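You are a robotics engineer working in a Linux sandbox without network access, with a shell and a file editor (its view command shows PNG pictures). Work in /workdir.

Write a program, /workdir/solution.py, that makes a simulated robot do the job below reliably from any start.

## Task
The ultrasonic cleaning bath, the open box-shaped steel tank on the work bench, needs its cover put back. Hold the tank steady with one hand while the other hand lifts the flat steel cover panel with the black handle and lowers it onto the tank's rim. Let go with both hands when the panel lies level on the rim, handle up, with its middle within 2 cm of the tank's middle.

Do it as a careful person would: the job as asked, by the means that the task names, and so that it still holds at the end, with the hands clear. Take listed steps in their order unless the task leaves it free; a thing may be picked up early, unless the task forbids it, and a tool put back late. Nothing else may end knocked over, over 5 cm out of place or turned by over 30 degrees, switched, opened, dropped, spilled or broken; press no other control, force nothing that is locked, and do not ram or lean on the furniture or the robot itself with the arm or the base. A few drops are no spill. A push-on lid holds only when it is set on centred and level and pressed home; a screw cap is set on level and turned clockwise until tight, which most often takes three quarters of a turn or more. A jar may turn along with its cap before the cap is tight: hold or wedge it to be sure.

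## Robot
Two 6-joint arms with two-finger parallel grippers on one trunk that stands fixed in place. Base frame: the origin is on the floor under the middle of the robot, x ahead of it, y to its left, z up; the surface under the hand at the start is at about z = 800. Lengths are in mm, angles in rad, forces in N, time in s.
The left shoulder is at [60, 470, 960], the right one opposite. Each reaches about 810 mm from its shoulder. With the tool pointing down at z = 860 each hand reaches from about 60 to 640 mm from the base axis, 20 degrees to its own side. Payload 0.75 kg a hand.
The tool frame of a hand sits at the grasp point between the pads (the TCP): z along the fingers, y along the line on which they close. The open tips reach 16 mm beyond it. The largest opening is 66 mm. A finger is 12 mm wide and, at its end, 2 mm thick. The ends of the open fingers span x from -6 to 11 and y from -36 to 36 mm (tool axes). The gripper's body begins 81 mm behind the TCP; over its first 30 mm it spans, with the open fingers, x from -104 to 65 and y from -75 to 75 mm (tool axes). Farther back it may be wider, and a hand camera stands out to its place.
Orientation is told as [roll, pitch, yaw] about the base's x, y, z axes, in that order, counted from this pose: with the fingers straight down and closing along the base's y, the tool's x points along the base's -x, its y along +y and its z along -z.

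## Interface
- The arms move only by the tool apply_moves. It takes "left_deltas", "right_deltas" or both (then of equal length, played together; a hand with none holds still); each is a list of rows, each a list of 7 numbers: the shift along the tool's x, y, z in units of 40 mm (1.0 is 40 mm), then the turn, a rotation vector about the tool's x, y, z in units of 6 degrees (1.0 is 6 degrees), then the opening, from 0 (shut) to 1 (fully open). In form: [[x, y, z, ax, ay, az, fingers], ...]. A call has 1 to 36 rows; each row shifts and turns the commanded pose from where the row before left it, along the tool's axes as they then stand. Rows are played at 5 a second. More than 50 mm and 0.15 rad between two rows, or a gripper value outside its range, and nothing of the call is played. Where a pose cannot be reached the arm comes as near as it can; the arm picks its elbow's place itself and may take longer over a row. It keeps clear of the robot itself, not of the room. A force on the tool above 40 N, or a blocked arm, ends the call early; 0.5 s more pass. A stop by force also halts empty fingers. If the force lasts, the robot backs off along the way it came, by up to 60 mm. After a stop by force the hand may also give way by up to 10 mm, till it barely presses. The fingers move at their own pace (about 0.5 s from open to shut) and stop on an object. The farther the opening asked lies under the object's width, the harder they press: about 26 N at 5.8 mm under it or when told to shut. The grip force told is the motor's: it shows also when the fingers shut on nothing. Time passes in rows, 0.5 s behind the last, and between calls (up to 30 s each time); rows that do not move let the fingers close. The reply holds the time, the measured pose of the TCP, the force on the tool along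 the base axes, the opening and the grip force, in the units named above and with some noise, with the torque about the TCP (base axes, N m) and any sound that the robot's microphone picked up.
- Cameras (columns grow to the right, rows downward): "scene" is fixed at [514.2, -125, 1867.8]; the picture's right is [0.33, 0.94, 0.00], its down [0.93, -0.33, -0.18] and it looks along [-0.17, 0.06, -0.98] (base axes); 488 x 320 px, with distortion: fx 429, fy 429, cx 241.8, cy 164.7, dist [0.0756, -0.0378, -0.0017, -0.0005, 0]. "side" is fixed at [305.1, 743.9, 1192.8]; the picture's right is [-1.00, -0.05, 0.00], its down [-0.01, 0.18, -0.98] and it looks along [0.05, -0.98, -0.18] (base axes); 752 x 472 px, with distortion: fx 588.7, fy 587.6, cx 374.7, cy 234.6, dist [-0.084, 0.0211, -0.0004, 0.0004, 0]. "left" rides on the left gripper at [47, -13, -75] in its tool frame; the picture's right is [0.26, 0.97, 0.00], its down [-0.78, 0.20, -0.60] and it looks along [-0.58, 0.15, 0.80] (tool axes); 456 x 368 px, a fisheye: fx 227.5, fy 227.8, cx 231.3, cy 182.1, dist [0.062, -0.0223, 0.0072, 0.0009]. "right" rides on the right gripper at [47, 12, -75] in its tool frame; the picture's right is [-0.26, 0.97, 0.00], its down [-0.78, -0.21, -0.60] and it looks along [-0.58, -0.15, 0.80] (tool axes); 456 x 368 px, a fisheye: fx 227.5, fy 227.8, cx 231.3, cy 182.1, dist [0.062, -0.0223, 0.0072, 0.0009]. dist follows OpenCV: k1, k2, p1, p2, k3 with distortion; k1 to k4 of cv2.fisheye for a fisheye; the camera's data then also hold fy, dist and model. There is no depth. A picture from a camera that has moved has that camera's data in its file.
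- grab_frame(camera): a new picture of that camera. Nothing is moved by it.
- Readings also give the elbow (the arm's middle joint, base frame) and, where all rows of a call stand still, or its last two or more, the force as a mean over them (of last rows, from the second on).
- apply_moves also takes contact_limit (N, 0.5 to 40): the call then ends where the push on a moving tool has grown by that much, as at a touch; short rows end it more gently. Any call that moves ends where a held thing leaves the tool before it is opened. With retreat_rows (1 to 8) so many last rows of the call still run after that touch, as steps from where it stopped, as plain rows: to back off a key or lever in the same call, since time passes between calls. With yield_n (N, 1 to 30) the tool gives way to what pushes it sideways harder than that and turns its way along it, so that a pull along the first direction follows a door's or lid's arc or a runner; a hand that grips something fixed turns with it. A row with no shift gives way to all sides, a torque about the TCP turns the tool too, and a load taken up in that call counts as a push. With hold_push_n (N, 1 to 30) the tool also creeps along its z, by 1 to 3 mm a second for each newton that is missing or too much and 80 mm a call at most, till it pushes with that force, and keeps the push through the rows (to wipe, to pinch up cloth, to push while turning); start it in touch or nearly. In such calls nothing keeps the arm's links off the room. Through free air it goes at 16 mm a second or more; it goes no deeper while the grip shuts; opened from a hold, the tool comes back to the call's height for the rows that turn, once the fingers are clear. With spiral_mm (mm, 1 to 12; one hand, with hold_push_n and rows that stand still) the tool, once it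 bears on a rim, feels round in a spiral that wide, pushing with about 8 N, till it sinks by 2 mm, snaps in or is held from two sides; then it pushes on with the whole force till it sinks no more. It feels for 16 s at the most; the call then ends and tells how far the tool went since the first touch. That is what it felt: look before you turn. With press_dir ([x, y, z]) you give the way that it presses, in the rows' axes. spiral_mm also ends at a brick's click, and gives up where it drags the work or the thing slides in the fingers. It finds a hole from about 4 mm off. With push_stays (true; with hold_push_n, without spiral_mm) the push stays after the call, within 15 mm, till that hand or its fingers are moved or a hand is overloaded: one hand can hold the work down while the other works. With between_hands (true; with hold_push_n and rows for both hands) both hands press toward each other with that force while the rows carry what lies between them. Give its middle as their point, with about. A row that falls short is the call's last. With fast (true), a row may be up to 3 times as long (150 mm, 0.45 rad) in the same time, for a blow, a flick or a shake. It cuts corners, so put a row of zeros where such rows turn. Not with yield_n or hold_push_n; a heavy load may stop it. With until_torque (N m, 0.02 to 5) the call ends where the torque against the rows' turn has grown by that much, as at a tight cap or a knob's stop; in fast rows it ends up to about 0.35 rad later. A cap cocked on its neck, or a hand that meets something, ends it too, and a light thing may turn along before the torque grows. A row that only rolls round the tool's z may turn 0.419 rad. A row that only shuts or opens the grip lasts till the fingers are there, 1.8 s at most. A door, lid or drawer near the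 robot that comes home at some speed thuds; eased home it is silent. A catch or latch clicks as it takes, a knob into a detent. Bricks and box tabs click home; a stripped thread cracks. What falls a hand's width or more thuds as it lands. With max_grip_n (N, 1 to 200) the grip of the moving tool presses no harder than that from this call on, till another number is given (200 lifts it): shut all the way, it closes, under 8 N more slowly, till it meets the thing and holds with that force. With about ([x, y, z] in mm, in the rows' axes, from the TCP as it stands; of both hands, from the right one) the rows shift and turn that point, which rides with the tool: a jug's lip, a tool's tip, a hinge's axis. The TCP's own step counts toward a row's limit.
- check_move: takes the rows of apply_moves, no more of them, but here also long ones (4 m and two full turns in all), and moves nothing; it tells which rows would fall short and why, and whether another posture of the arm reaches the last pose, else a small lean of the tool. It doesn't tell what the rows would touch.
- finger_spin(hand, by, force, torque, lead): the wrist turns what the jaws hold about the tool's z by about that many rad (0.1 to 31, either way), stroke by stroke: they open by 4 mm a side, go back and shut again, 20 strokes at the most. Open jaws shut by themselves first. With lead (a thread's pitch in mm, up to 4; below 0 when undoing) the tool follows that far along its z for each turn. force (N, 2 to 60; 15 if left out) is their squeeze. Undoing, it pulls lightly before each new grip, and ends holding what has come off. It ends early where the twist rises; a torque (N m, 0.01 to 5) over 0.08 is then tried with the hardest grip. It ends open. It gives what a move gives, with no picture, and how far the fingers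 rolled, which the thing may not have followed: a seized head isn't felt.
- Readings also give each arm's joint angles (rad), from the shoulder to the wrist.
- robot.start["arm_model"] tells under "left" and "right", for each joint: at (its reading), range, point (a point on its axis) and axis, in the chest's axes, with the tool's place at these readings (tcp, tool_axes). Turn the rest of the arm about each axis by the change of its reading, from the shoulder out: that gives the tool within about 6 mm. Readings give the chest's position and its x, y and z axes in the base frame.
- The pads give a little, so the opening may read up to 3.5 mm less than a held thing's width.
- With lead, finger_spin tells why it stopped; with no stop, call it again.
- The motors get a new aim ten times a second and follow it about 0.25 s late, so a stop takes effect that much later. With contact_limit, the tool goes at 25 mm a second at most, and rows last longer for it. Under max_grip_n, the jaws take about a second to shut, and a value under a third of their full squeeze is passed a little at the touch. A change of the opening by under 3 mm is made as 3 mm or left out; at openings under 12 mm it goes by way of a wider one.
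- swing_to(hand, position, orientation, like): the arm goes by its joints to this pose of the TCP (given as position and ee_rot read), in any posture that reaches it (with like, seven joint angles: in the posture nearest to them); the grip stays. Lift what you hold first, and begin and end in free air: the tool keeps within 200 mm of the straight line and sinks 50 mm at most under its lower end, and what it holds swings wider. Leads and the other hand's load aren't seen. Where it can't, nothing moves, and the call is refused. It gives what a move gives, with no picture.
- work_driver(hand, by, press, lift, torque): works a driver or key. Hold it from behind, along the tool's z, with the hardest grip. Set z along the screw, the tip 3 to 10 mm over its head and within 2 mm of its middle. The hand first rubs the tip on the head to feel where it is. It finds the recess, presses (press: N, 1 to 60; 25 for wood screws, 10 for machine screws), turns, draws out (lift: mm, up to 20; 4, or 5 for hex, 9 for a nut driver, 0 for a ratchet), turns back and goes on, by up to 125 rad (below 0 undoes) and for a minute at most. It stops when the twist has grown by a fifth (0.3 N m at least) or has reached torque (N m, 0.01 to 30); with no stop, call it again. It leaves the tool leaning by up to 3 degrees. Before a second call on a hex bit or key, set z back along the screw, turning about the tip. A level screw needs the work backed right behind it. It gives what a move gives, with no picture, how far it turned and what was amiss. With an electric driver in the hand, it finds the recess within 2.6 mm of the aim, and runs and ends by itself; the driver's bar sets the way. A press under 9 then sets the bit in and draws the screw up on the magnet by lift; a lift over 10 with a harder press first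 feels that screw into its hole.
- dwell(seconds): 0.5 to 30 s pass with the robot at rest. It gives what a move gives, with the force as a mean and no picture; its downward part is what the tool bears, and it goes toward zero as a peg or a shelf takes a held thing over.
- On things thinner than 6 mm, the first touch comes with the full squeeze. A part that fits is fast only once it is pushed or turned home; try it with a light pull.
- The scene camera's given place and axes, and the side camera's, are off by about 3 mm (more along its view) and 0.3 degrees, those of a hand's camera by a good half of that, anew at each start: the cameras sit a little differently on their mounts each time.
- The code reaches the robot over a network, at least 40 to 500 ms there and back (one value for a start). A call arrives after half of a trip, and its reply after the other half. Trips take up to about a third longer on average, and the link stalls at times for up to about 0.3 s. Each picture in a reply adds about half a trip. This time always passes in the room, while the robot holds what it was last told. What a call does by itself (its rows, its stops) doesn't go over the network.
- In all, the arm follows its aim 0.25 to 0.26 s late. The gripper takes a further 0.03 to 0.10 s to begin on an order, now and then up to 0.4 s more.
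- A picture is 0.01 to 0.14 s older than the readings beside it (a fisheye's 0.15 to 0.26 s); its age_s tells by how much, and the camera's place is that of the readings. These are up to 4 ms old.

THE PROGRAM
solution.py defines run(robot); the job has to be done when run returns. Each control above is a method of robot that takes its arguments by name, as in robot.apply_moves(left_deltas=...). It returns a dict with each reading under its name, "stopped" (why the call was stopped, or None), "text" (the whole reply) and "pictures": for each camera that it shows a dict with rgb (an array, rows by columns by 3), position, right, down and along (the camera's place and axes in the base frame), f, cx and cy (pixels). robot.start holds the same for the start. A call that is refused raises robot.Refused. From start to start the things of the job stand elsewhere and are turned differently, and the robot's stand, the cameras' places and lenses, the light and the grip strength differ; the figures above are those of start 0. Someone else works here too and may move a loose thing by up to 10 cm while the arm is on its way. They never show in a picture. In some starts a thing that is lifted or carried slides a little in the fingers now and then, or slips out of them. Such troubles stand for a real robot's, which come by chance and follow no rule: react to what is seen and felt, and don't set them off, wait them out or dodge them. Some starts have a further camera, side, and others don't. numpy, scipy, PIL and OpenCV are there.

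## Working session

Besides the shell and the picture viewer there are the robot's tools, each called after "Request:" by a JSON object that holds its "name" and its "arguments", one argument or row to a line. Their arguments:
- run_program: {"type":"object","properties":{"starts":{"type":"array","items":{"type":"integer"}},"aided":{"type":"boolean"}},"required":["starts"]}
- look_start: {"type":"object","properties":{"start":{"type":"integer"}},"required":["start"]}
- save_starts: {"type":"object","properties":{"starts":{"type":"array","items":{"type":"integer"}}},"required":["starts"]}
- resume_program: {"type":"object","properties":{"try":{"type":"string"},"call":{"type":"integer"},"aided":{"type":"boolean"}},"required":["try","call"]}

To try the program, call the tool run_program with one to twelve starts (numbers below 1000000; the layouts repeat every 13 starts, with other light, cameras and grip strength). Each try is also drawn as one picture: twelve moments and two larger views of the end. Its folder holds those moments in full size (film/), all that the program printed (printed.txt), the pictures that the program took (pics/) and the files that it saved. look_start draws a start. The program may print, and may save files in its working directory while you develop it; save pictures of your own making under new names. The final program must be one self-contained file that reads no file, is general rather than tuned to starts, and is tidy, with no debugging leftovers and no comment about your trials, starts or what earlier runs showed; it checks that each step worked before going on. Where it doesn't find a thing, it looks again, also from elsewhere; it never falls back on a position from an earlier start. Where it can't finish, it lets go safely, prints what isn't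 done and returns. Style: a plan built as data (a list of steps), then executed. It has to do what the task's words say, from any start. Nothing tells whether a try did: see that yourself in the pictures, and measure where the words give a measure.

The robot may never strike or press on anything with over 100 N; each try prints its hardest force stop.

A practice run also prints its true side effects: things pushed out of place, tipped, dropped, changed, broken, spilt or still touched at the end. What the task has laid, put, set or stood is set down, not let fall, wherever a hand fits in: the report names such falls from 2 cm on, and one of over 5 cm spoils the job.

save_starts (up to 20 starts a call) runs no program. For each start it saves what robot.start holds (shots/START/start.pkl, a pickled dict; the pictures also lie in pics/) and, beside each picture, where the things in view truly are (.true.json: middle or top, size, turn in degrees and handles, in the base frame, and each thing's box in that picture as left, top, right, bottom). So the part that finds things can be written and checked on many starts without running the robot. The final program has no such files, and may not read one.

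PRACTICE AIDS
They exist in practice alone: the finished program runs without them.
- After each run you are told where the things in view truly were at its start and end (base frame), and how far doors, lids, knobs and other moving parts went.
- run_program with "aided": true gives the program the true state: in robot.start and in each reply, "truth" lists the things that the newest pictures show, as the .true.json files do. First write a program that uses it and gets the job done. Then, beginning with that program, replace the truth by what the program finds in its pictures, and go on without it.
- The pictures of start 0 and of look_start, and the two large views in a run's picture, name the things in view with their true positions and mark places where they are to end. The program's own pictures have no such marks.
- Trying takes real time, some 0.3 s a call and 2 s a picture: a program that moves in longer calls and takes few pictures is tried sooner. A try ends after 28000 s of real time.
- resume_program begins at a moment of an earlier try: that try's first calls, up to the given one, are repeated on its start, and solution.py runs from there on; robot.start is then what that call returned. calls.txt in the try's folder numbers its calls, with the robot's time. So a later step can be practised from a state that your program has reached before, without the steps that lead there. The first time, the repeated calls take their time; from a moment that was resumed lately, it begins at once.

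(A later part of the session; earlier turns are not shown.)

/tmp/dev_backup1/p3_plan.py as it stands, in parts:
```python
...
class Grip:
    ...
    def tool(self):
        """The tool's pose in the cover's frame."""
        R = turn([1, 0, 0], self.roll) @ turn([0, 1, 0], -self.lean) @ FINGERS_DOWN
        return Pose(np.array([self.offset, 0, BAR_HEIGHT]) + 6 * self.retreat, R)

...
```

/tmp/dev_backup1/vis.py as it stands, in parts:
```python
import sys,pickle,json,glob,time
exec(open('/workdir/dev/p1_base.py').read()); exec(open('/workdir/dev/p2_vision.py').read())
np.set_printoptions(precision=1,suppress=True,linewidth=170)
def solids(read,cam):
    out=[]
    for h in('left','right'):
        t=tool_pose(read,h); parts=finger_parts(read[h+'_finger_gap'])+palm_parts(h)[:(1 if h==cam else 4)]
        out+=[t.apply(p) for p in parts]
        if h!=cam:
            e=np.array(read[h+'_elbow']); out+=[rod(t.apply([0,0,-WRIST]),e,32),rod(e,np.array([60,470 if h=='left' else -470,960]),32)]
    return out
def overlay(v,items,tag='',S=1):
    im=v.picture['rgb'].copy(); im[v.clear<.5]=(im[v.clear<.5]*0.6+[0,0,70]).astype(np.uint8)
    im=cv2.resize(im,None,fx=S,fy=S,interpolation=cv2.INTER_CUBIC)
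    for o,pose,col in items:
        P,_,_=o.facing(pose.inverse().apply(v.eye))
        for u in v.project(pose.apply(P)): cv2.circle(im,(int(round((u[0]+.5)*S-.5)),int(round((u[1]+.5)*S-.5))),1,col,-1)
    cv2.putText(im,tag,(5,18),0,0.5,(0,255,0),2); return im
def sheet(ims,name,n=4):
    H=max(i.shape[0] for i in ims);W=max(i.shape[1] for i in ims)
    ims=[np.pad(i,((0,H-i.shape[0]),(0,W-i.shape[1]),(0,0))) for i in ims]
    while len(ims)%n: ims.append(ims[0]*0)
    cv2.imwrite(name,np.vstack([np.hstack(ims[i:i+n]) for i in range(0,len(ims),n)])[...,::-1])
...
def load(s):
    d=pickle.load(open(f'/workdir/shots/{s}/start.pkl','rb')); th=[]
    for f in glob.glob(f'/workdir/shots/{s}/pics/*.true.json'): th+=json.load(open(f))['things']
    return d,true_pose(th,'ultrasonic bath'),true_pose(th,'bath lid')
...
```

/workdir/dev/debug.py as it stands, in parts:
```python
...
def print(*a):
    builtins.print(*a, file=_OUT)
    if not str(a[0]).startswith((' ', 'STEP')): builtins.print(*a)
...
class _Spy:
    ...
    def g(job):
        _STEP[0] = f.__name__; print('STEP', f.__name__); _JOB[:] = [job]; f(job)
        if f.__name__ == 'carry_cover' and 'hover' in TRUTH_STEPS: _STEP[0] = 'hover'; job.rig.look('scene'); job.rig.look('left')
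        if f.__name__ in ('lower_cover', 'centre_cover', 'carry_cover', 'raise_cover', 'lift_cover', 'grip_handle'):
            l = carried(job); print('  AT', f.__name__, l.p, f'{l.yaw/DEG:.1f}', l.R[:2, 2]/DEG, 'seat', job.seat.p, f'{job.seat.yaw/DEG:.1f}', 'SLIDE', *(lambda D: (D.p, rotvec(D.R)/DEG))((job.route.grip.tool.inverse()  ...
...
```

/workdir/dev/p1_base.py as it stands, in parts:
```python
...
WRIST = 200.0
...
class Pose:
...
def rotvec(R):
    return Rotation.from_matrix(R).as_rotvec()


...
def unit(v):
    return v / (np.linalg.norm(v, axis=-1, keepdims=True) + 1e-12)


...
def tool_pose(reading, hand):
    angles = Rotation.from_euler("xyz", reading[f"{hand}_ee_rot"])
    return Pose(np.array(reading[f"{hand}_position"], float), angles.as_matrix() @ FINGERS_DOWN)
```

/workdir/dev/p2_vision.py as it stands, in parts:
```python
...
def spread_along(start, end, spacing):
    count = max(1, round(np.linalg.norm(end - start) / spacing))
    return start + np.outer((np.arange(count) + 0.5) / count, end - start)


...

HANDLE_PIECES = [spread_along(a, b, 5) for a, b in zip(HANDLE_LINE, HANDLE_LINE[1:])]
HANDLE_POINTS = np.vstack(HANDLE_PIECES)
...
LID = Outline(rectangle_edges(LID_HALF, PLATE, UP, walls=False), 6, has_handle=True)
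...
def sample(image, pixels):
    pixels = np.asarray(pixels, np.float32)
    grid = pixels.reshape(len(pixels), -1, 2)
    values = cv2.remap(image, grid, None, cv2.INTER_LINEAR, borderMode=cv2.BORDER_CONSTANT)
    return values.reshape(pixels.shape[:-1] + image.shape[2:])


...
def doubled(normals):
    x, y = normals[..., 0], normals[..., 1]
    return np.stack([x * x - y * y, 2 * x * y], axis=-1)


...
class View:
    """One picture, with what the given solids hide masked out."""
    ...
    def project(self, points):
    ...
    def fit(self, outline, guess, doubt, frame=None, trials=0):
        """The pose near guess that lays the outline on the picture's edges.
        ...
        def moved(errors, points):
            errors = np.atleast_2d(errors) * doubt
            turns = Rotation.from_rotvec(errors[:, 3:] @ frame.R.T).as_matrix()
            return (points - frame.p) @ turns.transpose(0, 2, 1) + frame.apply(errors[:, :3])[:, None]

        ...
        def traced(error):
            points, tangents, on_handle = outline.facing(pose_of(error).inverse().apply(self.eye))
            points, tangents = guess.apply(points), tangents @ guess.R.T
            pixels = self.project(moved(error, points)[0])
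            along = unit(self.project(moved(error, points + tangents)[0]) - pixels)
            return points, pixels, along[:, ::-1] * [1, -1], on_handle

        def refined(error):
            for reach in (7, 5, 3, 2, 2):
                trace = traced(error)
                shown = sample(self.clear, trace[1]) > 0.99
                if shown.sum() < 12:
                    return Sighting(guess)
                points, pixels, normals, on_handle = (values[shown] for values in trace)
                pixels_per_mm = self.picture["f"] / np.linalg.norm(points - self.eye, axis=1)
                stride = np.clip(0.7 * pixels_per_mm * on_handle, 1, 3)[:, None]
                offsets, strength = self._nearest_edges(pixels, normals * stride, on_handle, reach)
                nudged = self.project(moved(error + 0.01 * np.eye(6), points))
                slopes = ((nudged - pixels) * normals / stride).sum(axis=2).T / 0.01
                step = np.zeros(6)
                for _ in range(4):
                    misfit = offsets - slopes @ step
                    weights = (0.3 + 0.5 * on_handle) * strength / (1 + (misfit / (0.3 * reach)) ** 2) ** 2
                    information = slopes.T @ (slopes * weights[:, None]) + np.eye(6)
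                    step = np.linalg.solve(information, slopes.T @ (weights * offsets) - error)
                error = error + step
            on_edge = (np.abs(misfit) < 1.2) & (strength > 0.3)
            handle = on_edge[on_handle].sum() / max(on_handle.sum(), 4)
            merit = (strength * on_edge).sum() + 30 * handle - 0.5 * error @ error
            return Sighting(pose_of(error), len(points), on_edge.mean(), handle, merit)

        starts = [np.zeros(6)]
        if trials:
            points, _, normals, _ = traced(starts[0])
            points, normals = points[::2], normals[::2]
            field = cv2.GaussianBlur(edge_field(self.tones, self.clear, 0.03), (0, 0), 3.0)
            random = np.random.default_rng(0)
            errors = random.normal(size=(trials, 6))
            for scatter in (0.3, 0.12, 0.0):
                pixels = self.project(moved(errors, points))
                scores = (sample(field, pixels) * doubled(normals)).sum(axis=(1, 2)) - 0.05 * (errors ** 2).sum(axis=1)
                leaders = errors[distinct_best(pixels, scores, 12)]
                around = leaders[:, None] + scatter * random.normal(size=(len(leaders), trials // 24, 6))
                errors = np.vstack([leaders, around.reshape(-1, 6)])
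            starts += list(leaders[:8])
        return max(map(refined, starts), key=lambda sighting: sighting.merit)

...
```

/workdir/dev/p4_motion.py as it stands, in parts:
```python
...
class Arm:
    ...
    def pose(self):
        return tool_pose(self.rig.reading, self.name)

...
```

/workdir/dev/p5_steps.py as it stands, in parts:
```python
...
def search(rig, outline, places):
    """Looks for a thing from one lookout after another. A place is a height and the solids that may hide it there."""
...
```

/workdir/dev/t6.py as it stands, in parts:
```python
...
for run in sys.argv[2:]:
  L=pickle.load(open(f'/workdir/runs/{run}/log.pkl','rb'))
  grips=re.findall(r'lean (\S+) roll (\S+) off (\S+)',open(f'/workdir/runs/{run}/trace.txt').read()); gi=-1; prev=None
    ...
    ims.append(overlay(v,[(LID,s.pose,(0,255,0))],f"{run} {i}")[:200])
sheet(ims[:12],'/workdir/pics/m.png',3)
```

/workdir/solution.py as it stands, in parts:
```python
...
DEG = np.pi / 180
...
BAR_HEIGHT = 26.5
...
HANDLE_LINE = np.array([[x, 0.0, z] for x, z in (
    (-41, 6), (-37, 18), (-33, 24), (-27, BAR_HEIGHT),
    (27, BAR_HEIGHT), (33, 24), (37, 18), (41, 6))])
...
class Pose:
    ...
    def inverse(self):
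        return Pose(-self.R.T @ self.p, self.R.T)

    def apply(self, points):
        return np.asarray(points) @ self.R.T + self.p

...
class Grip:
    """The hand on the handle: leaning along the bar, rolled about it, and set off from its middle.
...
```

View /workdir/pics/m1.png

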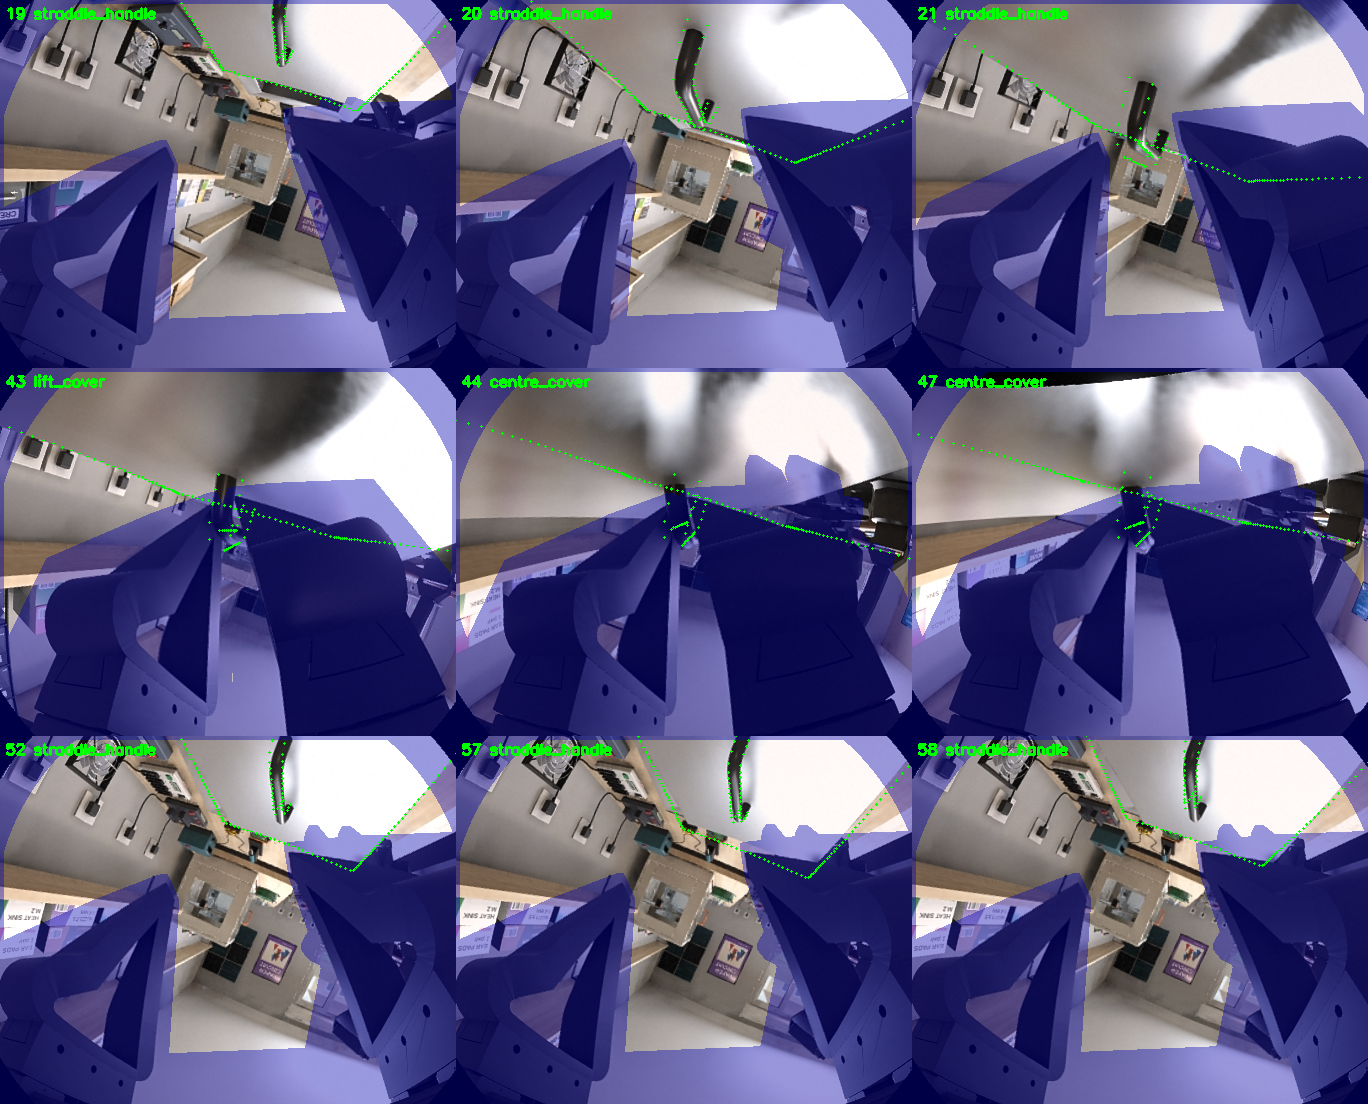

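```bash
cd /workdir && awk '/look 40 right/,/look 48 /' runs/011_start33/trace.txt | cut -c1-175 | grep -v "withdraw_r"; python - <<'E'
import pickle
L=pickle.load(open('/workdir/runs/011_start33/log.pkl','rb'))
for i in (42,43,44):
    print([t for t in L[i]['truth'] if t['name']=='bath lid'])
E
```

```text
    look 40 right TRUE lid [504.0, 11.0, 996.0] y86 t0 z980  tank [499.0, 99.0, 890.0] y90 t0 z800
    fit 40 right LID p[495.5  -1.6 972.1] y88.7 up[-0.4  3. ] d[-7.3 -6.8 -7.9] m0.64 n94 h0.74 M78
  straddle_h r t217 n8 p[ 480.3  -10.3 1028.1] lag[0.4 0.5 3.6] [ 0.5 -0.2 -0. ] F[ 0.9 -0.1  5.8] |6| sp500 g55.9/0.0 L47.1/5.5 
    look 41 right TRUE lid [504.0, 11.0, 996.0] y86 t0 z980  tank [499.0, 99.0, 890.0] y90 t0 z800
    fit 41 right LID p[490.6   1.5 974. ] y89.3 up[-0.3  2.4] d[-4.9  3.1  1.9] m0.54 n90 h0.62 M60
  straddle_h r t218 n3 p[ 476.9   -7.9 1021.7] lag[0.1 0.  3.6] [ 0.5 -0.2 -0.3] F[3.9 2.1 6.3] |8| sp496 g36.1/0.1 L47.1/5.7 
  straddle_h r t220 n4 p[ 483.1   -8.9 1004.2] lag[ 2.3 -0.1  7.8] [ 0.7 -0.7 -0.5] F[-8.1 -6.4  2.2] |11| sp495 g36.1/0.2 L47.1/5.7 
  straddle_h r t220 n2 p[ 484.5   -9.2 1005.7] lag[ 3.2  0.1 10.5] [ 0.9 -0.7 -0.6] F[-11.9  -9.5  -1.5] |15| sp496 g36.1/0.1 L47.1/6.2 
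  straddle_h r t222 n2 p[ 485.5   -9.6 1005.9] lag[ 3.1  0.7 13. ] [ 1.1 -0.9 -0.3] F[-11.7  -7.4  -0.4] |14| sp496 g36.1/0.1 L47.1/5.8 
  straddle_h r t223 n2 p[ 487.2   -9.2 1008.8] lag[ 1.2  0.9 12.6] [ 1.1 -1.   0.1] F[-13.3 -10.8  -1.5] |17| sp498 g36.1/0.1 L47.1/5.8 
    look 42 right TRUE lid [504.0, 11.0, 996.0] y86 t0 z980  tank [499.0, 99.0, 890.0] y90 t0 z800
    fit 42 right LID p[489.8   1.8 972.4] y89.2 up[-0.3  2.4] d[-0.8  0.3 -1.6] m0.41 n87 h0.36 M40
  straddle_h r t224 n3 p[ 487.1   -7.8 1011. ] lag[-0.2 -0.1  6.8] [ 0.5 -0.5 -0.2] F[1.2 1.2 5.2] |5| sp498 g36.1/0.2 L47.1/5.6 
  straddle_h r t225 n3 p[ 486.7   -9.3 1006.7] lag[-1.3  0.5  5.2] [ 0.3 -0.4 -0. ] F[4.8 1.6 6.2] |8| sp496 g36.1/0.1 L47.1/5.6 
  straddle_h r t227 n3 p[ 486.2   -9.4 1005.2] lag[-0.8  0.6  6.7] [ 0.4 -0.3 -0.1] F[2.4 0.3 3.8] |5| sp495 g14.1/0.1 L47.1/5.6 
  straddle_h r t228 n3 p[ 486.7   -8.9 1000.3] lag[2.  0.4 5.7] [ 0.5 -0.2 -0.3] F[-2.7 -0.5  4.2] |5| sp495 g14.1/0.1 L47.1/5.4 
  straddle_h r t229 n2 p[488.4  -9.8 997. ] lag[3.1 1.2 8. ] [ 0.7 -0.5 -0.3] F[-13.5  -9.4  -0.1] |16| sp496 g14.1/0.0 L47.1/5.6 
STEP grip_handle
  grip_handl r t231 n4 p[489.3  -9.9 997.6] lag[2.2 1.3 7.4] [ 0.6 -0.5 -0.1] F[-11.2  -8.6   0.3] |14| sp496 g8.0/32.3 L47.1/5.5 
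  AT grip_handle [489.8   1.8 972.4] 89.2 [-0.3  2.4] seat [478.9  89.7 968.7] 92.7 SLIDE [ 0.8 -1.1  1.4] [-0.3 -0.1  0.1]
STEP lift_cover
  lift_cover r t232 n2 p[489.3  -9.9 997.5] lag[ 1.9  1.  12.5] [ 0.9 -0.8 -0.1] F[-7.8 -5.5 -0.5] |10| sp496 g8.0/32.1 L47.1/5.3 
  lift_cover r t233 n2 p[489.  -10.  997.5] lag[ 1.9  0.8 17.5] [ 1.3 -1.2 -0.3] F[-7.4 -4.5 -2.4] |9| sp496 g8.0/31.7 L47.1/5.5 
  lift_cover r t234 n2 p[489.5 -10.1 997.6] lag[ 1.1  0.6 22.4] [ 1.6 -1.5 -0.2] F[ 2.6  0.6 -1.2] |3| sp496 g8.0/31.5 L47.1/5.5 
  lift_cover r t235 n2 p[489.6  -9.9 998.7] lag[ 0.7  0.  26.3] [ 1.7 -1.6 -0.3] F[ 0.9  2.7 -4. ] |5| sp496 g8.0/32.3 L47.1/5.4 
  lift_cover r t236 n2 p[489.9 -10.8 998. ] lag[-0.   0.5 32. ] [ 2.2 -2.3 -0. ] F[-0.4  0.4 -6.5] |7| sp496 g8.0/32.0 L47.1/5.7 
  lift_cover r t237 n2 p[489.4 -10.6 998.7] lag[ 0.1 -0.1 36.3] [ 2.4 -2.5 -0.2] F[ 7.9  5.4 -6.3] |11| sp496 g8.0/32.2 L47.1/5.7 
  lift_cover r t238 n2 p[489.7 -10.6 999.1] lag[-0.6 -0.6 40.9] [ 2.8 -2.6 -0.2] F[ 3.2  3.4 -8.8] |10| sp496 g8.0/32.3 L47.1/5.5 
  lift_cover r t239 n2 p[ 488.9  -10.1 1005.1] lag[-0.3 -1.5 39.9] [ 2.7 -2.6 -0.4] F[ 9.4  7.9 -7. ] |14| sp496 g8.0/32.1 L47.1/5.4 
  lift_cover r t240 n4 p[ 490.6  -12.1 1022. ] lag[-1.6  0.7 43.5] [ 2.8 -2.5  0. ] F[ -0.9  -0.4 -10.9] |11| sp503 g7.6/31.9 L47.1/5.3 
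    look 43 right TRUE lid [494.0, 7.0, 1020.0] y108 t2 z1001  tank [499.0, 99.0, 890.0] y90 t0 z800
    fit 43 right LID p[493.8  -3.  996.1] y85.8 up[-4.4  7.4] d[ 2.6 -2.5 -0.6] m0.84 n38 h0.50 M38
  AT lift_cover [493.8  -3.  996.1] 85.8 [-4.4  7.4] seat [478.9  89.7 968.7] 92.7 SLIDE [ 0.6 -1.3  1.3] [-4.4  5.3  0.3]
STEP centre_cover
  centre_cov r t244 n11 p[ 479.2   76.5 1049.1] lag[-1.9  2.4 16.2] [ 1.4 -0.8  0.1] F[-20.9 -20.4  -7.3] |30| sp561 g5.7/31.9 L47.1/5.3 
  centre_cov r t245 n4 p[ 478.8   79.4 1025.8] lag[-1.8  1.3 12.2] [ 1.1 -0.5 -0.1] F[3.5 1.1 2.3] |4| sp560 g5.7/31.8 L47.1/5.4 
  centre_cov r t246 n2 p[ 478.3   79.1 1021.8] lag[-1.2  0.5 12.2] [ 0.9 -0.3 -0.2] F[6.1 4.8 3.8] |9| sp559 g5.7/32.1 L47.1/5.3 
    look 44 right TRUE lid [489.0, 100.0, 1024.0] y94 t19 z979  tank [499.0, 99.0, 890.0] y90 t0 z800
    fit 44 right LID p[479.4  88.4 993.6] y90.3 up[1.4 6.5] d[ 1.1 -2.2 -3.1] m0.69 n42 h0.00 M15
    look 45 right TRUE lid [489.0, 100.0, 1024.0] y94 t19 z979  tank [499.0, 99.0, 890.0] y90 t0 z800
    fit 45 right LID p[480.7  88.  992.4] y90.3 up[0.7 6.5] d[ 2.4 -2.6 -4.3] m0.63 n43 h0.25 M23
  centre_cov r t248 n4 p[ 475.5   81.1 1021.8] lag[-0.1 -2.  15.7] [ 1.1 -0.8 -0.3] F[8.  7.3 3.7] |11| sp554 g5.7/32.2 L47.1/5.2 
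  centre_cov r t249 n2 p[ 475.8   79.6 1017.9] lag[ 0.6 -3.  23.1] [ 1.4 -1.8 -0.1] F[17.2 16.   3.9] |24| sp553 g5.7/31.5 L47.1/6.2 
  centre_cov r t250 n2 p[ 476.2   79.2 1017.9] lag[ 0.9 -3.6 30.5] [ 1.7 -2.6  0.1] F[13.3 15.3 -1.7] |20| sp553 g5.7/31.4 L47.1/5.3 
  centre_cov r t251 n2 p[ 476.7   78.7 1018.1] lag[ 0.7 -3.7 37.6] [ 2.1 -3.1  0.2] F[ 9.1 11.6 -4.3] |15| sp553 g5.7/32.1 L47.1/5.1 
    look 46 right TRUE lid [489.0, 99.0, 1022.0] y94 t18 z980  tank [499.0, 99.0, 890.0] y90 t0 z800
    fit 46 right LID p[478.7  89.6 990.4] y93.0 up[-0.4  2.2] d[-0.1 -0.   1. ] m0.43 n42 h0.25 M19
  centre_cov r t252 n2 p[ 479.8   76.2 1019.6] lag[-2.3 -1.  42.5] [ 2.6 -2.7  0.1] F[-3.2 -2.4 -9.4] |10| sp554 g5.7/31.7 L47.1/5.5 
  centre_cov r t253 n2 p[ 478.3   77.9 1022.6] lag[-3.7  0.1 44.3] [ 2.9 -2.7  0.1] F[ 3.7  2.7 -7.2] |9| sp555 g5.7/31.9 L47.1/5.0 
    look 47 right TRUE lid [491.0, 98.0, 1027.0] y93 t20 z983  tank [499.0, 99.0, 890.0] y90 t0 z800
    fit 47 right LID p[481.1  88.3 995.4] y92.6 up[-2.2  2.8] d[ 0.7 -0.3  0.6] m0.45 n42 h0.50 M27
  AT centre_cover [481.1  88.3 995.4] 92.6 [-2.2  2.8] seat [478.9  89.7 968.7] 92.7 SLIDE [-0.7 -1.9 -1.3] [-5.6  9.9  0.4]
STEP lower_cover
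  lower_cove r t256 n11 p[ 477.8   78.2 1014.5] lag[ 0.5 -0.3  3.1] [-0.  -0.7  0.1] F[-8.8 -8.4  3.6] |13| sp553 g6.1/31.7 L47.1/5.3 
  lower_cove r t258 n2 p[ 477.6   78.7 1012.7] lag[ 0.7 -0.8 -0.1] [-0.2 -1.1  0.1] F[-1.3 -2.5  7.3] |8| sp553 g6.1/31.3 L47.1/5.7 
  lower_cove r t259 n2 p[ 477.2   79.5 1011.5] lag[ 1.1 -1.6 -3.9] [-0.5 -1.   0.2] F[ 5.2  4.6 10.6] |13| sp552 g6.1/32.3 L47.1/5.3 
  lower_cove r t260 n2 p[ 477.3   79.7 1009.2] lag[ 1.  -1.8 -6.6] [-0.8 -0.8  0.2] F[ 5.7  5.7 11.6] |14| sp551 g6.8/31.9 L47.1/5.5 
  lower_cove r t261 n2 p[ 477.3   79.8 1004.8] lag[ 1.  -1.9 -7.2] [-0.8 -0.7  0.2] F[ 6.3  5.7 11.5] |14| sp550 g7.6/31.5 L47.1/5.5 
  lower_cove r t262 n2 p[ 477.5   79.7 1000.7] lag[ 0.8 -1.8 -8.1] [-0.9 -0.8  0.1] F[ 6.2  6.1 10.8] |14| sp549 g8.4/32.0 L47.1/5.4 
  lower_cove r t263 n2 p[ 477.6   80.1 1000. ] lag[  0.7  -2.2 -12.4] [-1.2 -0.7  0.1] F[ 6.   4.7 17.2] |19| sp549 g8.4/31.1 L46.7/5.1 
  lower_cove r t264 n2 p[ 478.1   80.4 1000.9] lag[  0.2  -2.5 -18.3] [-1.7 -0.1  0.2] F[10.7  9.6 18.5] |23| sp547 g8.7/32.1 L46.4/8.4 
  lower_cove r t266 n5 p[ 478.5   80.3 1001.1] lag[-0.4  0.1 -0.2] [-0.1  0.   0.2] F[ 4.5  3.2 10.2] |12| sp547 g8.7/31.8 L46.4/7.6 
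  AT lower_cover [481.4  91.5 974.2] 92.2 [-2.2  0.9] seat [478.9  89.7 968.7] 92.7 SLIDE [-0.7 -1.9 -1.3] [-5.6  9.9  0.4]
STEP check_cover
    look 48 scene TRUE lid [488.0, 100.0, 996.0] y98 t0 z980  tank [499.0, 99.0, 890.0] y90 t0 z800
[{'name': 'bath lid', 'centre': [504.0, 11.0, 996.0], 'size': [262.0, 168.0, 31.0], 'yaw': 86.0, 'tilt': 0, 'foot_top_z': [980.0, 1011.0], 'handles': [[504.0, 11.0, 1006.0]]}]
[{'name': 'bath lid', 'centre': [494.0, 7.0, 1020.0], 'size': [262.0, 168.0, 31.0], 'yaw': 108.0, 'tilt': 2, 'foot_top_z': [1001.0, 1040.0], 'handles': [[493.0, 8.0, 1031.0]]}]
[{'name': 'bath lid', 'centre': [489.0, 100.0, 1024.0], 'size': [262.0, 168.0, 31.0], 'yaw': 94.0, 'tilt': 19, 'foot_top_z': [979.0, 1069.0], 'handles': [[486.0, 100.0, 1034.0]]}]
```

```bash
cd /workdir && cat > dev/t7.py <<'E'
import re,glob,sys
for f in sorted(sum((glob.glob(f'/workdir/runs/{a}_*/trace.txt') for a in sys.argv[1:]),[])):
    L=open(f).read().splitlines(); g=None; last=None; out=None; step=''
    for l in L:
        if l.startswith('STEP'): step=l.split()[1]
        m=re.search(r'grip cost (\S+) lean (\S+) roll (\S+) off (\S+)',l)
        if m: g=m.groups()
        m=re.search(r'TRUE lid \[(.*?)\] y(\S+) t(\S+) z(\S+)',l)
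        if m:
            if step.startswith(('straddle','grasp','approach','reach')): last=m.groups()
            elif out is not None and step.startswith(('lift','raise','carry','centre')): out.append(f'{step[:2]}:y{m.group(2)}t{m.group(3)}g{gap}')
        m=re.search(r' r t\d+.* g([\d.]+)/([\d.]+) L',l)
        if m:
            gap=m.group(1)
            if float(m.group(2))>15 and out is None and step.startswith('gr'): out=[f.split('/')[-2][2:],'L%s R%s O%s'%g[1:],f'z{last[3]} y{last[1]} g{gap}/{m.group(2)}']
        if out and l.startswith('STEP') and step.startswith(('withdraw','put','release','lower')): print(*out[:9]); out=None
E
python dev/t7.py 008 009 010 011
```

```text
8_start0 L31 R-15 O-6 z800 y88 g7.2/26.0 li:y88t2g7.2 li:y87t2g7.2 ca:y90t2g7.2 ca:y91t0g7.2 ca:y91t0g7.2 ca:y91t0g7.2
8_start0 L46 R-30 O0 z980 y90 g7.2/26.2 li:y90t0g7.2 li:y91t3g7.2 ca:y90t1g7.2 ca:y91t0g7.2 ca:y91t0g7.2 ca:y91t0g7.2
8_start12 L55 R-12 O-6 z800 y-71 g7.2/33.1
8_start12 L55 R-12 O-6 z800 y-71 g7.2/33.1 li:y-72t0g7.2 li:y-71t1g7.2 ca:y89t1g7.2 ca:y89t2g7.2 ca:y89t2g7.2 ca:y89t2g7.2
8_start3 L55 R-21 O-12 z800 y-3 g7.0/32.6 li:y-4t0g7.0 li:y-3t5g7.0 ca:y90t2g7.0 ca:y90t0g7.0 ca:y90t0g7.0 ca:y90t0g7.0
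8_start3 L55 R-30 O-18 z980 y90 g7.0/32.8 li:y90t1g7.0 li:y90t4g7.0 ca:y90t2g7.0 ca:y90t0g7.0 ca:y90t0g7.0 ca:y90t0g7.0
8_start9 L58 R-24 O-18 z800 y6 g7.2/33.1 li:y7t1g7.2 li:y7t3g7.2 ca:y92t3g7.2 ca:y92t2g7.2 ca:y92t2g7.2 ca:y92t2g7.2
8_start9 L49 R-36 O-18 z980 y91 g7.2/32.9 li:y91t0g7.2 li:y92t4g7.2
9_start1 L52 R-21 O0 z800 y-173 g7.3/24.0 li:y-173t0g7.3 li:y-172t2g7.3 ca:y-89t4g7.3 ca:y-89t3g7.3
9_start11 L49 R-36 O-6 z800 y-165 g7.3/23.9
9_start11 L46 R-39 O-6 z800 y-164 g7.3/24.5 li:y-163t2g7.3 li:y-163t2g7.3 ca:y-86t4g7.3 ca:y-86t3g7.3
9_start11 L52 R-33 O-18 z980 y-84 g7.3/24.0 li:y-84t0g7.3 li:y-83t0g7.3 ca:y-90t5g7.3 ca:y-90t1g7.3
9_start2 L37 R-24 O0 z800 y-8 g7.2/32.5 li:y-9t0g7.2 li:y-8t2g7.2 ca:y92t1g7.2 ca:y92t1g7.2
9_start5 L40 R-15 O0 z800 y-5 g7.1/33.3 li:y-6t0g7.1 li:y-3t3g7.1 ca:y89t3g7.1 ca:y89t3g7.1
9_start6 L34 R-15 O-6 z800 y-89 g7.3/32.3 li:y-90t0g7.3 li:y-89t3g7.3 ca:y-91t3g7.3 ca:y-91t2g7.3
9_start6 L49 R-27 O-6 z980 y-92 g7.3/32.7 li:y-91t0g7.3 li:y-92t0g7.3 ca:y-90t3g7.3 ca:y-90t1g7.3
9_start9 L58 R-24 O-18 z800 y6 g7.2/33.3 li:y6t1g7.2 li:y2t2g7.2 ca:y85t9g7.2 ca:y85t9g7.2 ca:y86t7g7.2 ca:y86t7g7.2
0_start0 L52 R-6 O-12 z800 y89 g5.6/25.6 li:y88t1g5.6 ra:y88t1g5.6 ca:y90t2g5.6 ce:y90t1g5.6
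0_start11 L49 R-36 O-6 z800 y-165 g5.6/23.2 li:y-166t0g5.4 ra:y-167t1g5.4 ca:y-88t5g5.6 ce:y-88t3g5.6
0_start11 L55 R-30 O-18 z980 y-87 g6.0/24.1 li:y-87t4g7.3 ce:y-89t0g7.3 ce:y-89t0g7.3 ce:y-89t0g7.3 ce:y-90t1g7.3
0_start7 L52 R-30 O-18 z800 y-11 g5.6/28.2 li:y-11t0g5.6 li:y-11t0g5.6 ra:y-8t6g5.6 ca:y88t6g5.6 ce:y88t6g5.6
0_start7 L49 R-36 O-12 z980 y87 g7.3/27.9 li:y86t0g7.3 ce:y89t3g7.3
0_start9 L58 R-24 O-18 z800 y6 g6.5/33.2 li:y10t9g5.8 li:y10t9g5.8 ra:y7t4g5.8 ca:y93t3g5.8 ce:y93t2g5.8
0_start9 L46 R-39 O-18 z980 y94 g6.1/33.1 li:y98t6g5.8 li:y98t6g5.8 ce:y93t1g5.8
1_start16 L58 R-24 O-18 z800 y-3 g5.7/22.6 li:y1t0g5.7 ra:y0t3g5.7 ca:y94t2g5.7 ce:y94t1g5.7
1_start16 L49 R-36 O-18 z980 y94 g6.5/22.7 li:y98t3g6.1 ce:y95t1g6.1
1_start21 L37 R-21 O0 z800 y-172 g5.6/33.4 li:y-172t0g5.6 ra:y-171t2g5.6 ca:y-88t1g5.6 ce:y-88t1g5.6
1_start22 L55 R-21 O-6 z800 y6 g5.7/33.2 li:y5t2g5.6 li:y5t2g5.6 ra:y5t3g5.6 ca:y90t3g5.6 ce:y90t1g5.6
1_start22 L55 R-30 O-18 z980 y91 g6.7/32.8 li:y95t0g6.7 ce:y93t8g5.9 ce:y92t2g5.7
1_start23 L52 R-33 O-12 z800 y-167 g6.8/32.7 li:y-168t1g6.8 ra:y-165t4g6.8 ca:y-90t3g6.8 ce:y-90t2g6.8
1_start23 L46 R-39 O-12 z980 y-91 g7.2/33.2 li:y-88t0g7.2 ce:y-85t3g7.2
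1_start26 L28 R-18 O-12 z800 y88 g5.5/30.4 li:y87t0g5.5 ra:y87t1g5.5 ca:y90t3g5.5 ce:y90t2g5.5
1_start26 L49 R-27 O0 z980 y90 g5.7/29.8 li:y90t1g5.6 ce:y90t0g5.6
1_start30 L43 R-33 O0 z800 y-8 g5.9/23.1 li:y-9t0g5.7 ra:y-8t1g5.7 ca:y88t3g5.7 ce:y88t2g5.7
1_start31 L37 R-21 O0 z800 y-5 g5.7/28.3 li:y-6t0g5.7 ra:y-4t3g5.7 ca:y89t4g5.7 ce:y89t3g5.7
1_start31 L37 R-21 O0 z980 y88 g5.5/28.3 li:y88t1g5.5 ce:y91t1g5.5
1_start33 L55 R-3 O-6 z800 y-11 g5.7/31.9 li:y-11t0g5.7 ra:y-8t4g5.7 ca:y87t5g5.7 ce:y87t5g5.7
1_start33 L52 R-33 O-12 z980 y86 g8.0/32.3 li:y108t2g7.6 ce:y94t19g5.7 ce:y94t19g5.7 ce:y94t18g5.7 ce:y93t20g5.7
1_start33 L46 R-39 O-6 z980 y98 g7.2/32.1 li:y105t1g7.2 ce:y100t5g7.2
```

```bash
cd /workdir && grep -n "class Grip" -A28 runs/009_start9/solution.py | head -60; cat > /tmp/g.py <<'E'
exec(open('/workdir/dev/vis.py').read())
for L,R,O,note in [(52,-6,-12,'5.6 ok'),(49,-36,-6,'5.6 ok'),(55,-30,-18,'6.0 t4; 6.7 y4'),(52,-30,-18,'5.6 ok'),(49,-36,-12,'7.3 ok'),(58,-24,-18,'6.5 y4t9; 5.7 y4'),(46,-39,-18,'6.1 y4'),(49,-36,-18,'6.5 y4'),(55,-21,-6,'5.7 ok'),(52,-33,-12,'6.8 ok; 8.0 y22'),(46,-39,-12,'7.2 y3'),(28,-18,-12,'5.5'),(49,-27,0,'5.7'),(43,-33,0,'5.9'),(46,-39,-6,'7.2 y7')]:
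    g=Grip(L*DEG,R*DEG,O); T=g.tool.inverse()
    a,b=T.apply([[0,0,BAR_HEIGHT],[-1,0,BAR_HEIGHT]]); s=-a[0]/(b-a)[0]
    print(L,R,O,'cross x %.0f at z %.0f'%(-s,(a+s*(b-a))[2]),T.apply(HANDLE_LINE[:4][::-1]).round(0).tolist(),note)
E
python /tmp/g.py
```

```text
475:class Grip:
476-    """The hand on the handle: leaning along the bar, rolled about it, and set off from its middle."""
477-    lean: float
478-    roll: float
479-    offset: float
480-
481-    @property
482-    def retreat(self):
483-        """The way off the bar, in the cover's frame."""
484-        return turn([1, 0, 0], self.roll) @ UP
485-
486-    @property
487-    def tool(self):
488-        """The tool's pose in the cover's frame."""
489-        R = turn([1, 0, 0], self.roll) @ turn([0, 1, 0], -self.lean) @ FINGERS_DOWN
490-        return Pose(np.array([self.offset, 0, BAR_HEIGHT]) + 6 * self.retreat, R)
491-
492-    @property
493-    def gap(self):
494-        """The widest useful opening at which the lower finger still clears the plate."""
495-        room = self.tool.apply(finger_parts(0)[0][:4] * [[1, 0, 1]])[:, 2].min() - PLATE - 2.5
496-        return float(np.clip(2 * (room / max(abs(np.sin(self.roll)), 0.01) - 2), 0, 48))
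497-
498-    def backed(self, lid, distance):
499-        return lid @ self.tool.shifted(distance * self.retreat)
500-
501-
502-GRIPS = [grip for grip in itertools.starmap(Grip, itertools.product(
503-             np.arange(4, 59, 3) * DEG, np.arange(-48, 19, 3) * DEG, (0, -6, -12, -18)))
52 -6 -12 cross x -13 at z -2 [[8.0, 0.0, -13.0], [14.0, 0.0, -16.0], [21.0, 1.0, -15.0], [33.0, 2.0, -11.0]] 5.6 ok
49 -36 -6 cross x -6 at z -0 [[14.0, 0.0, -16.0], [19.0, 1.0, -19.0], [26.0, 5.0, -19.0], [35.0, 12.0, -16.0]] 5.6 ok
55 -30 -18 cross x -18 at z -1 [[5.0, 0.0, -8.0], [10.0, 1.0, -11.0], [17.0, 4.0, -12.0], [27.0, 10.0, -9.0]] 6.0 t4; 6.7 y4
52 -30 -18 cross x -18 at z 0 [[6.0, 0.0, -7.0], [11.0, 1.0, -10.0], [18.0, 4.0, -10.0], [28.0, 10.0, -7.0]] 5.6 ok
49 -36 -12 cross x -12 at z -0 [[10.0, 0.0, -11.0], [15.0, 1.0, -15.0], [22.0, 5.0, -14.0], [32.0, 12.0, -11.0]] 7.3 ok
58 -24 -18 cross x -19 at z -1 [[4.0, 0.0, -8.0], [9.0, 1.0, -12.0], [16.0, 3.0, -12.0], [28.0, 8.0, -10.0]] 6.5 y4t9; 5.7 y4
46 -39 -18 cross x -18 at z -0 [[6.0, 0.0, -7.0], [12.0, 2.0, -9.0], [18.0, 5.0, -9.0], [27.0, 13.0, -6.0]] 6.1 y4
49 -36 -18 cross x -18 at z -0 [[6.0, 0.0, -7.0], [11.0, 1.0, -10.0], [18.0, 5.0, -10.0], [28.0, 12.0, -6.0]] 6.5 y4
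55 -21 -6 cross x -6 at z -1 [[12.0, 0.0, -17.0], [17.0, 1.0, -21.0], [24.0, 3.0, -21.0], [35.0, 7.0, -18.0]] 5.7 ok
52 -33 -12 cross x -12 at z -0 [[9.0, 0.0, -12.0], [15.0, 1.0, -15.0], [21.0, 5.0, -15.0], [31.0, 11.0, -12.0]] 6.8 ok; 8.0 y22
46 -39 -12 cross x -12 at z -0 [[10.0, 0.0, -11.0], [16.0, 2.0, -14.0], [22.0, 5.0, -13.0], [32.0, 13.0, -10.0]] 7.2 y3
28 -18 -12 cross x -12 at z 1 [[14.0, 0.0, -6.0], [20.0, 1.0, -7.0], [26.0, 3.0, -4.0], [35.0, 6.0, 4.0]] 5.5
49 -27 0 cross x 0 at z 1 [[18.0, 0.0, -20.0], [24.0, 1.0, -23.0], [30.0, 4.0, -23.0], [41.0, 9.0, -19.0]] 5.7
43 -33 0 cross x 1 at z 1 [[20.0, 0.0, -18.0], [26.0, 1.0, -21.0], [32.0, 5.0, -20.0], [42.0, 11.0, -15.0]] 5.9
46 -39 -6 cross x -6 at z -0 [[15.0, 0.0, -15.0], [20.0, 2.0, -18.0], [26.0, 5.0, -18.0], [36.0, 13.0, -14.0]] 7.2 y7
```

```bash
cd /workdir && cat > dev/t8.py <<'E'
exec(open('/workdir/dev/vis.py').read())
ims=[]
for a in sys.argv[1:]:
  run,idx=a.split(':'); L=pickle.load(open(glob.glob(f'/workdir/runs/{run}/log.pkl')[0],'rb'))
  for i in map(int,idx.split(',')):
    e=L[i]; v=View(e['pic'],[]); best=max(e['fits'],key=lambda f:f['merit']); pose=Pose(*best['pose']); v.clear[:]=1
    im=overlay(v,[(LID,pose,(0,255,0))],'',S=3)
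    c=v.project(pose.apply(HANDLE_POINTS)).mean(0)*3
    u=np.clip(c.astype(int),[170,200],np.array(im.shape[1::-1])-[170,200]); im=im[u[1]-200:u[1]+200,u[0]-170:u[0]+170].copy()
    cv2.putText(im,f"{run[-2:]}:{i} h{best['handle']:.2f}",(5,18),0,0.5,(255,0,0),2); ims.append(im)
sheet(ims,'/workdir/pics/m.png',min(4,len(ims)))
E
python dev/t8.py 011_start33:9,10,20,21,41,42,63,64 011_start23:20,21 010_start0:15,16
```

```text
(no output)
```

View /workdir/pics/m.png

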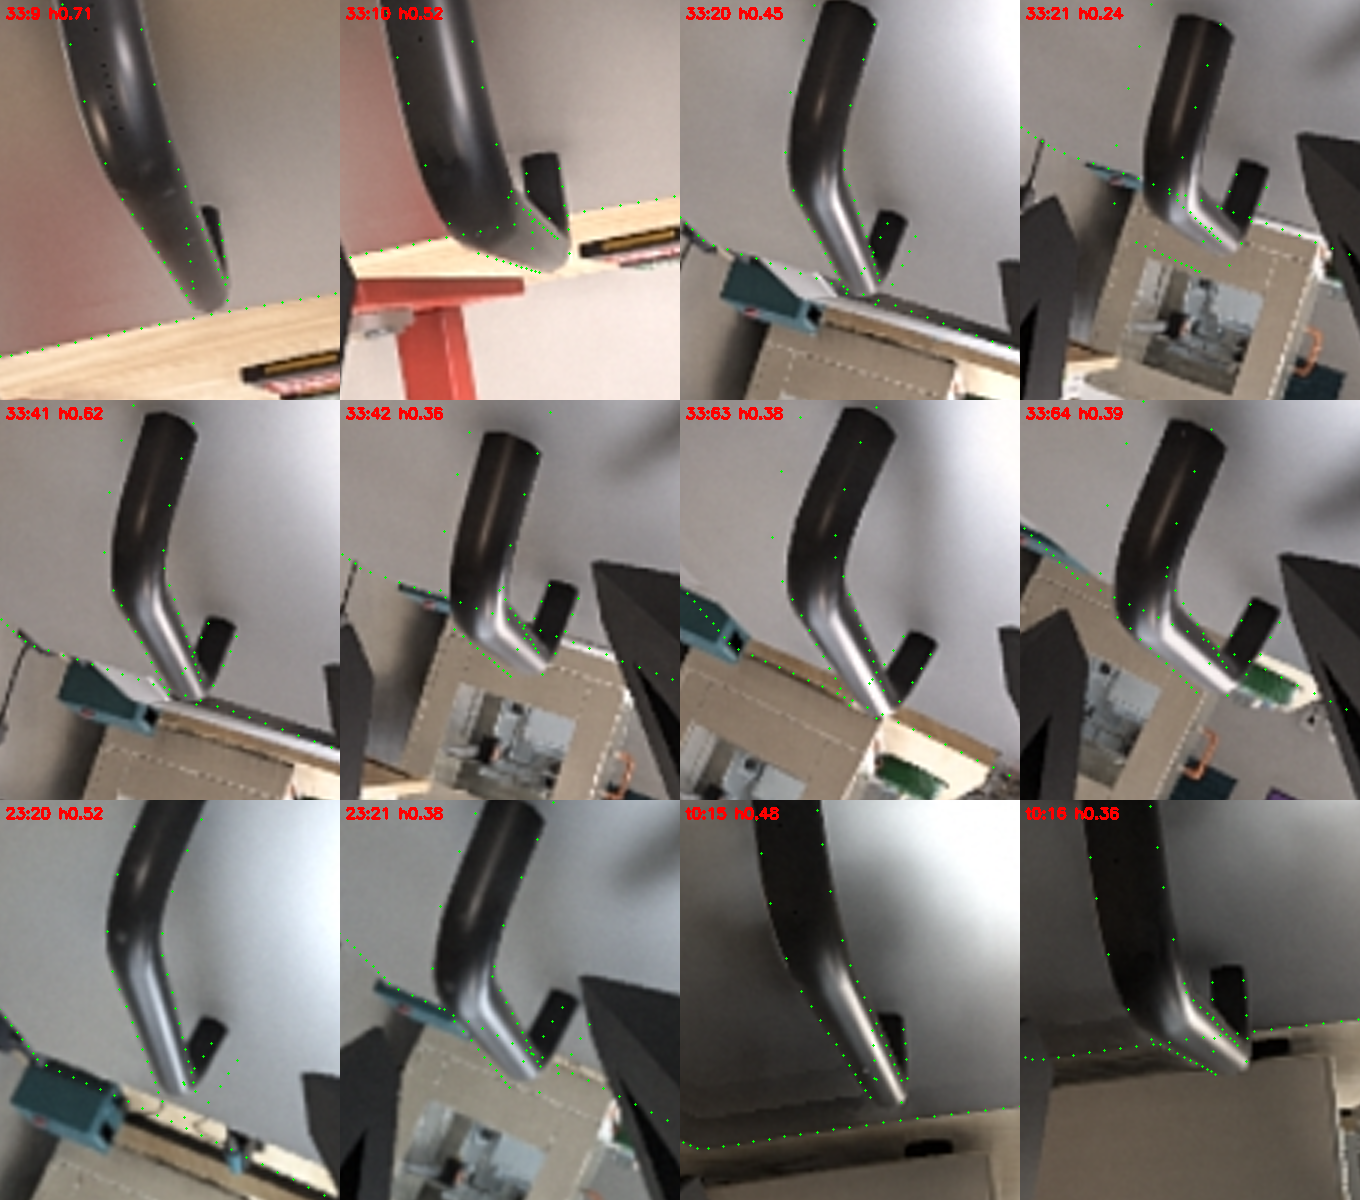

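```bash
cd /workdir && cp -r dev /tmp/dev_backup2 && python - <<'E'
import re
p='/workdir/dev/p2_vision.py'; s=open(p).read()
s=s.replace('''HANDLE_PIECES = [spread_along(a, b, 5) for a, b in zip(HANDLE_LINE, HANDLE_LINE[1:])]''','''HANDLE_PIECES = [spread_along(a, b, 5 if a[2] == b[2] else 2.2) for a, b in zip(HANDLE_LINE, HANDLE_LINE[1:])]''')
s=s.replace('''            along = unit(self.project(moved(error, points + tangents)[0]) - pixels)
            return points, pixels, along[:, ::-1] * [1, -1], on_handle
''','''            along = unit(self.project(moved(error, points + tangents)[0]) - pixels)
            broadside = 1 - (tangents * unit(points - self.eye)).sum(axis=1) ** 2
            return points, pixels, along[:, ::-1] * [1, -1], on_handle, np.where(on_handle, broadside, 1)
''')
s=s.replace('''points, pixels, normals, on_handle = (values[shown] for values in trace)''','''points, pixels, normals, on_handle, worth = (values[shown] for values in trace)''')
s=s.replace('''weights = (0.3 + 0.5 * on_handle) * strength /''','''weights = (0.3 + 0.5 * on_handle) * worth * strength /''')
s=s.replace('''            on_edge = (np.abs(misfit) < 1.2) & (strength > 0.3)
            handle = on_edge[on_handle].sum() / max(on_handle.sum(), 4)
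''','''            on_edge = worth * (np.abs(misfit) < 1.2) * (strength > 0.3)
            handle = on_edge[on_handle].sum() / max(worth[on_handle].sum(), 4)
''')
s=s.replace('''len(points), on_edge.mean(), handle, merit)''','''len(points), on_edge.sum() / worth.sum(), handle, merit)''')
s=s.replace('''            points, _, normals, _ = traced(starts[0])
            points, normals = points[::2], normals[::2]
''','''            points, _, normals, on_handle, worth = (values[::2] for values in traced(starts[0]))
''')
s=s.replace('''scores = (sample(field, pixels) * doubled(normals)).sum(axis=(1, 2)) - 0.05''','''scores = (sample(field, pixels) * doubled(normals)).sum(axis=2) @ worth - 0.05''')
open(p,'w').write(s)
E
cat > dev/t9.py <<'E'
exec(open('/workdir/dev/vis.py').read())
ims=[]; HEAVY='heavy' in sys.argv
for a in sys.argv[1:]:
  if ':' not in a: continue
  run,idx=a.split(':'); L=pickle.load(open(glob.glob(f'/workdir/runs/{run}/log.pkl')[0],'rb'))
  for i in map(int,idx.split(',')):
    e=L[i]; v=View(e['pic'],solids(e['read'],e['cam'])); f=e['fits'][0]; guess=Pose(*f['guess']); old=Pose(*f['pose'])
    fr=Pose(tool_pose(e['read'],'right').apply([0,0,-WRIST/2]),np.eye(3)); t=time.time()
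    s=v.fit(LID,guess,(7,7,7,.04,.04,.04) if HEAVY else f['doubt'],fr,30000 if HEAVY else 4000)
    print(run,i,'d(lid frame)',old.inverse().apply(s.pose.p),rotvec(old.R.T@s.pose.R)/DEG,f"m{s.match:.2f} h{s.handle:.2f} M{s.merit:.0f}  old m{f['match']:.2f} h{f['handle']:.2f} {time.time()-t:.1f}s")
    v.clear[:]=1; im=overlay(v,[(LID,s.pose,(0,255,0))],'',S=3)
    c=v.project(s.pose.apply(HANDLE_POINTS)).mean(0)*3
    u=np.clip(c.astype(int),[170,200],np.array(im.shape[1::-1])-[170,200]); im=im[u[1]-200:u[1]+200,u[0]-170:u[0]+170].copy()
    cv2.putText(im,f"{run[-2:]}:{i} h{s.handle:.2f}",(5,18),0,0.5,(255,0,0),2); ims.append(im)
sheet(ims,'/workdir/pics/m.png',min(4,len(ims)))
E
python dev/t9.py 011_start33:9,10,20,21,41,42,63,64 011_start23:20,21 010_start0:15,16 heavy
```

```text
011_start33 9 d(lid frame) [-1.1  0.   0.1] [ 0.  -0.  -0.1] m0.93 h0.81 M111  old m0.87 h0.71 0.6s
011_start33 10 d(lid frame) [-2.8  0.3  0. ] [-0.1 -0.1 -0.2] m0.84 h0.85 M87  old m0.69 h0.52 0.4s
011_start33 20 d(lid frame) [ 4.9 -2.6 -1.8] [-1.8  1.  -1. ] m0.78 h0.75 M83  old m0.52 h0.45 0.5s
011_start33 21 d(lid frame) [2.3 0.2 0.1] [-0.3  0.8 -1. ] m0.68 h0.50 M63  old m0.47 h0.24 0.4s
011_start33 41 d(lid frame) [ 4.4 -1.1 -0.9] [-1.1  1.3 -0.3] m0.68 h0.71 M72  old m0.54 h0.62 0.5s
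011_start33 42 d(lid frame) [ 0.9 -0.   2.3] [-0.2  1.2 -0.2] m0.66 h0.48 M58  old m0.41 h0.36 0.4s
011_start33 63 d(lid frame) [ 5.2 -0.1 -0.5] [-0.4  2.7 -1.3] m0.68 h0.75 M75  old m0.59 h0.38 0.4s
011_start33 64 d(lid frame) [ 6.  -0.8 -0.5] [-0.1  0.2 -0.9] m0.60 h0.72 M66  old m0.48 h0.39 0.5s
011_start23 20 d(lid frame) [ 1.4 -3.4 -2.5] [-2.3  2.  -2. ] m0.83 h0.75 M88  old m0.51 h0.52 0.4s
011_start23 21 d(lid frame) [ 6.5 -3.9 -0.2] [-1.7  1.  -2. ] m0.67 h0.81 M72  old m0.35 h0.38 0.5s
010_start0 15 d(lid frame) [-0.9  0.1 -0. ] [-0.1 -0.1 -0. ] m0.93 h0.78 M115  old m0.80 h0.48 0.5s
010_start0 16 d(lid frame) [-0.6  0.1  0. ] [-0.  -0.  -0.1] m0.86 h0.77 M87  old m0.64 h0.36 0.5s
```

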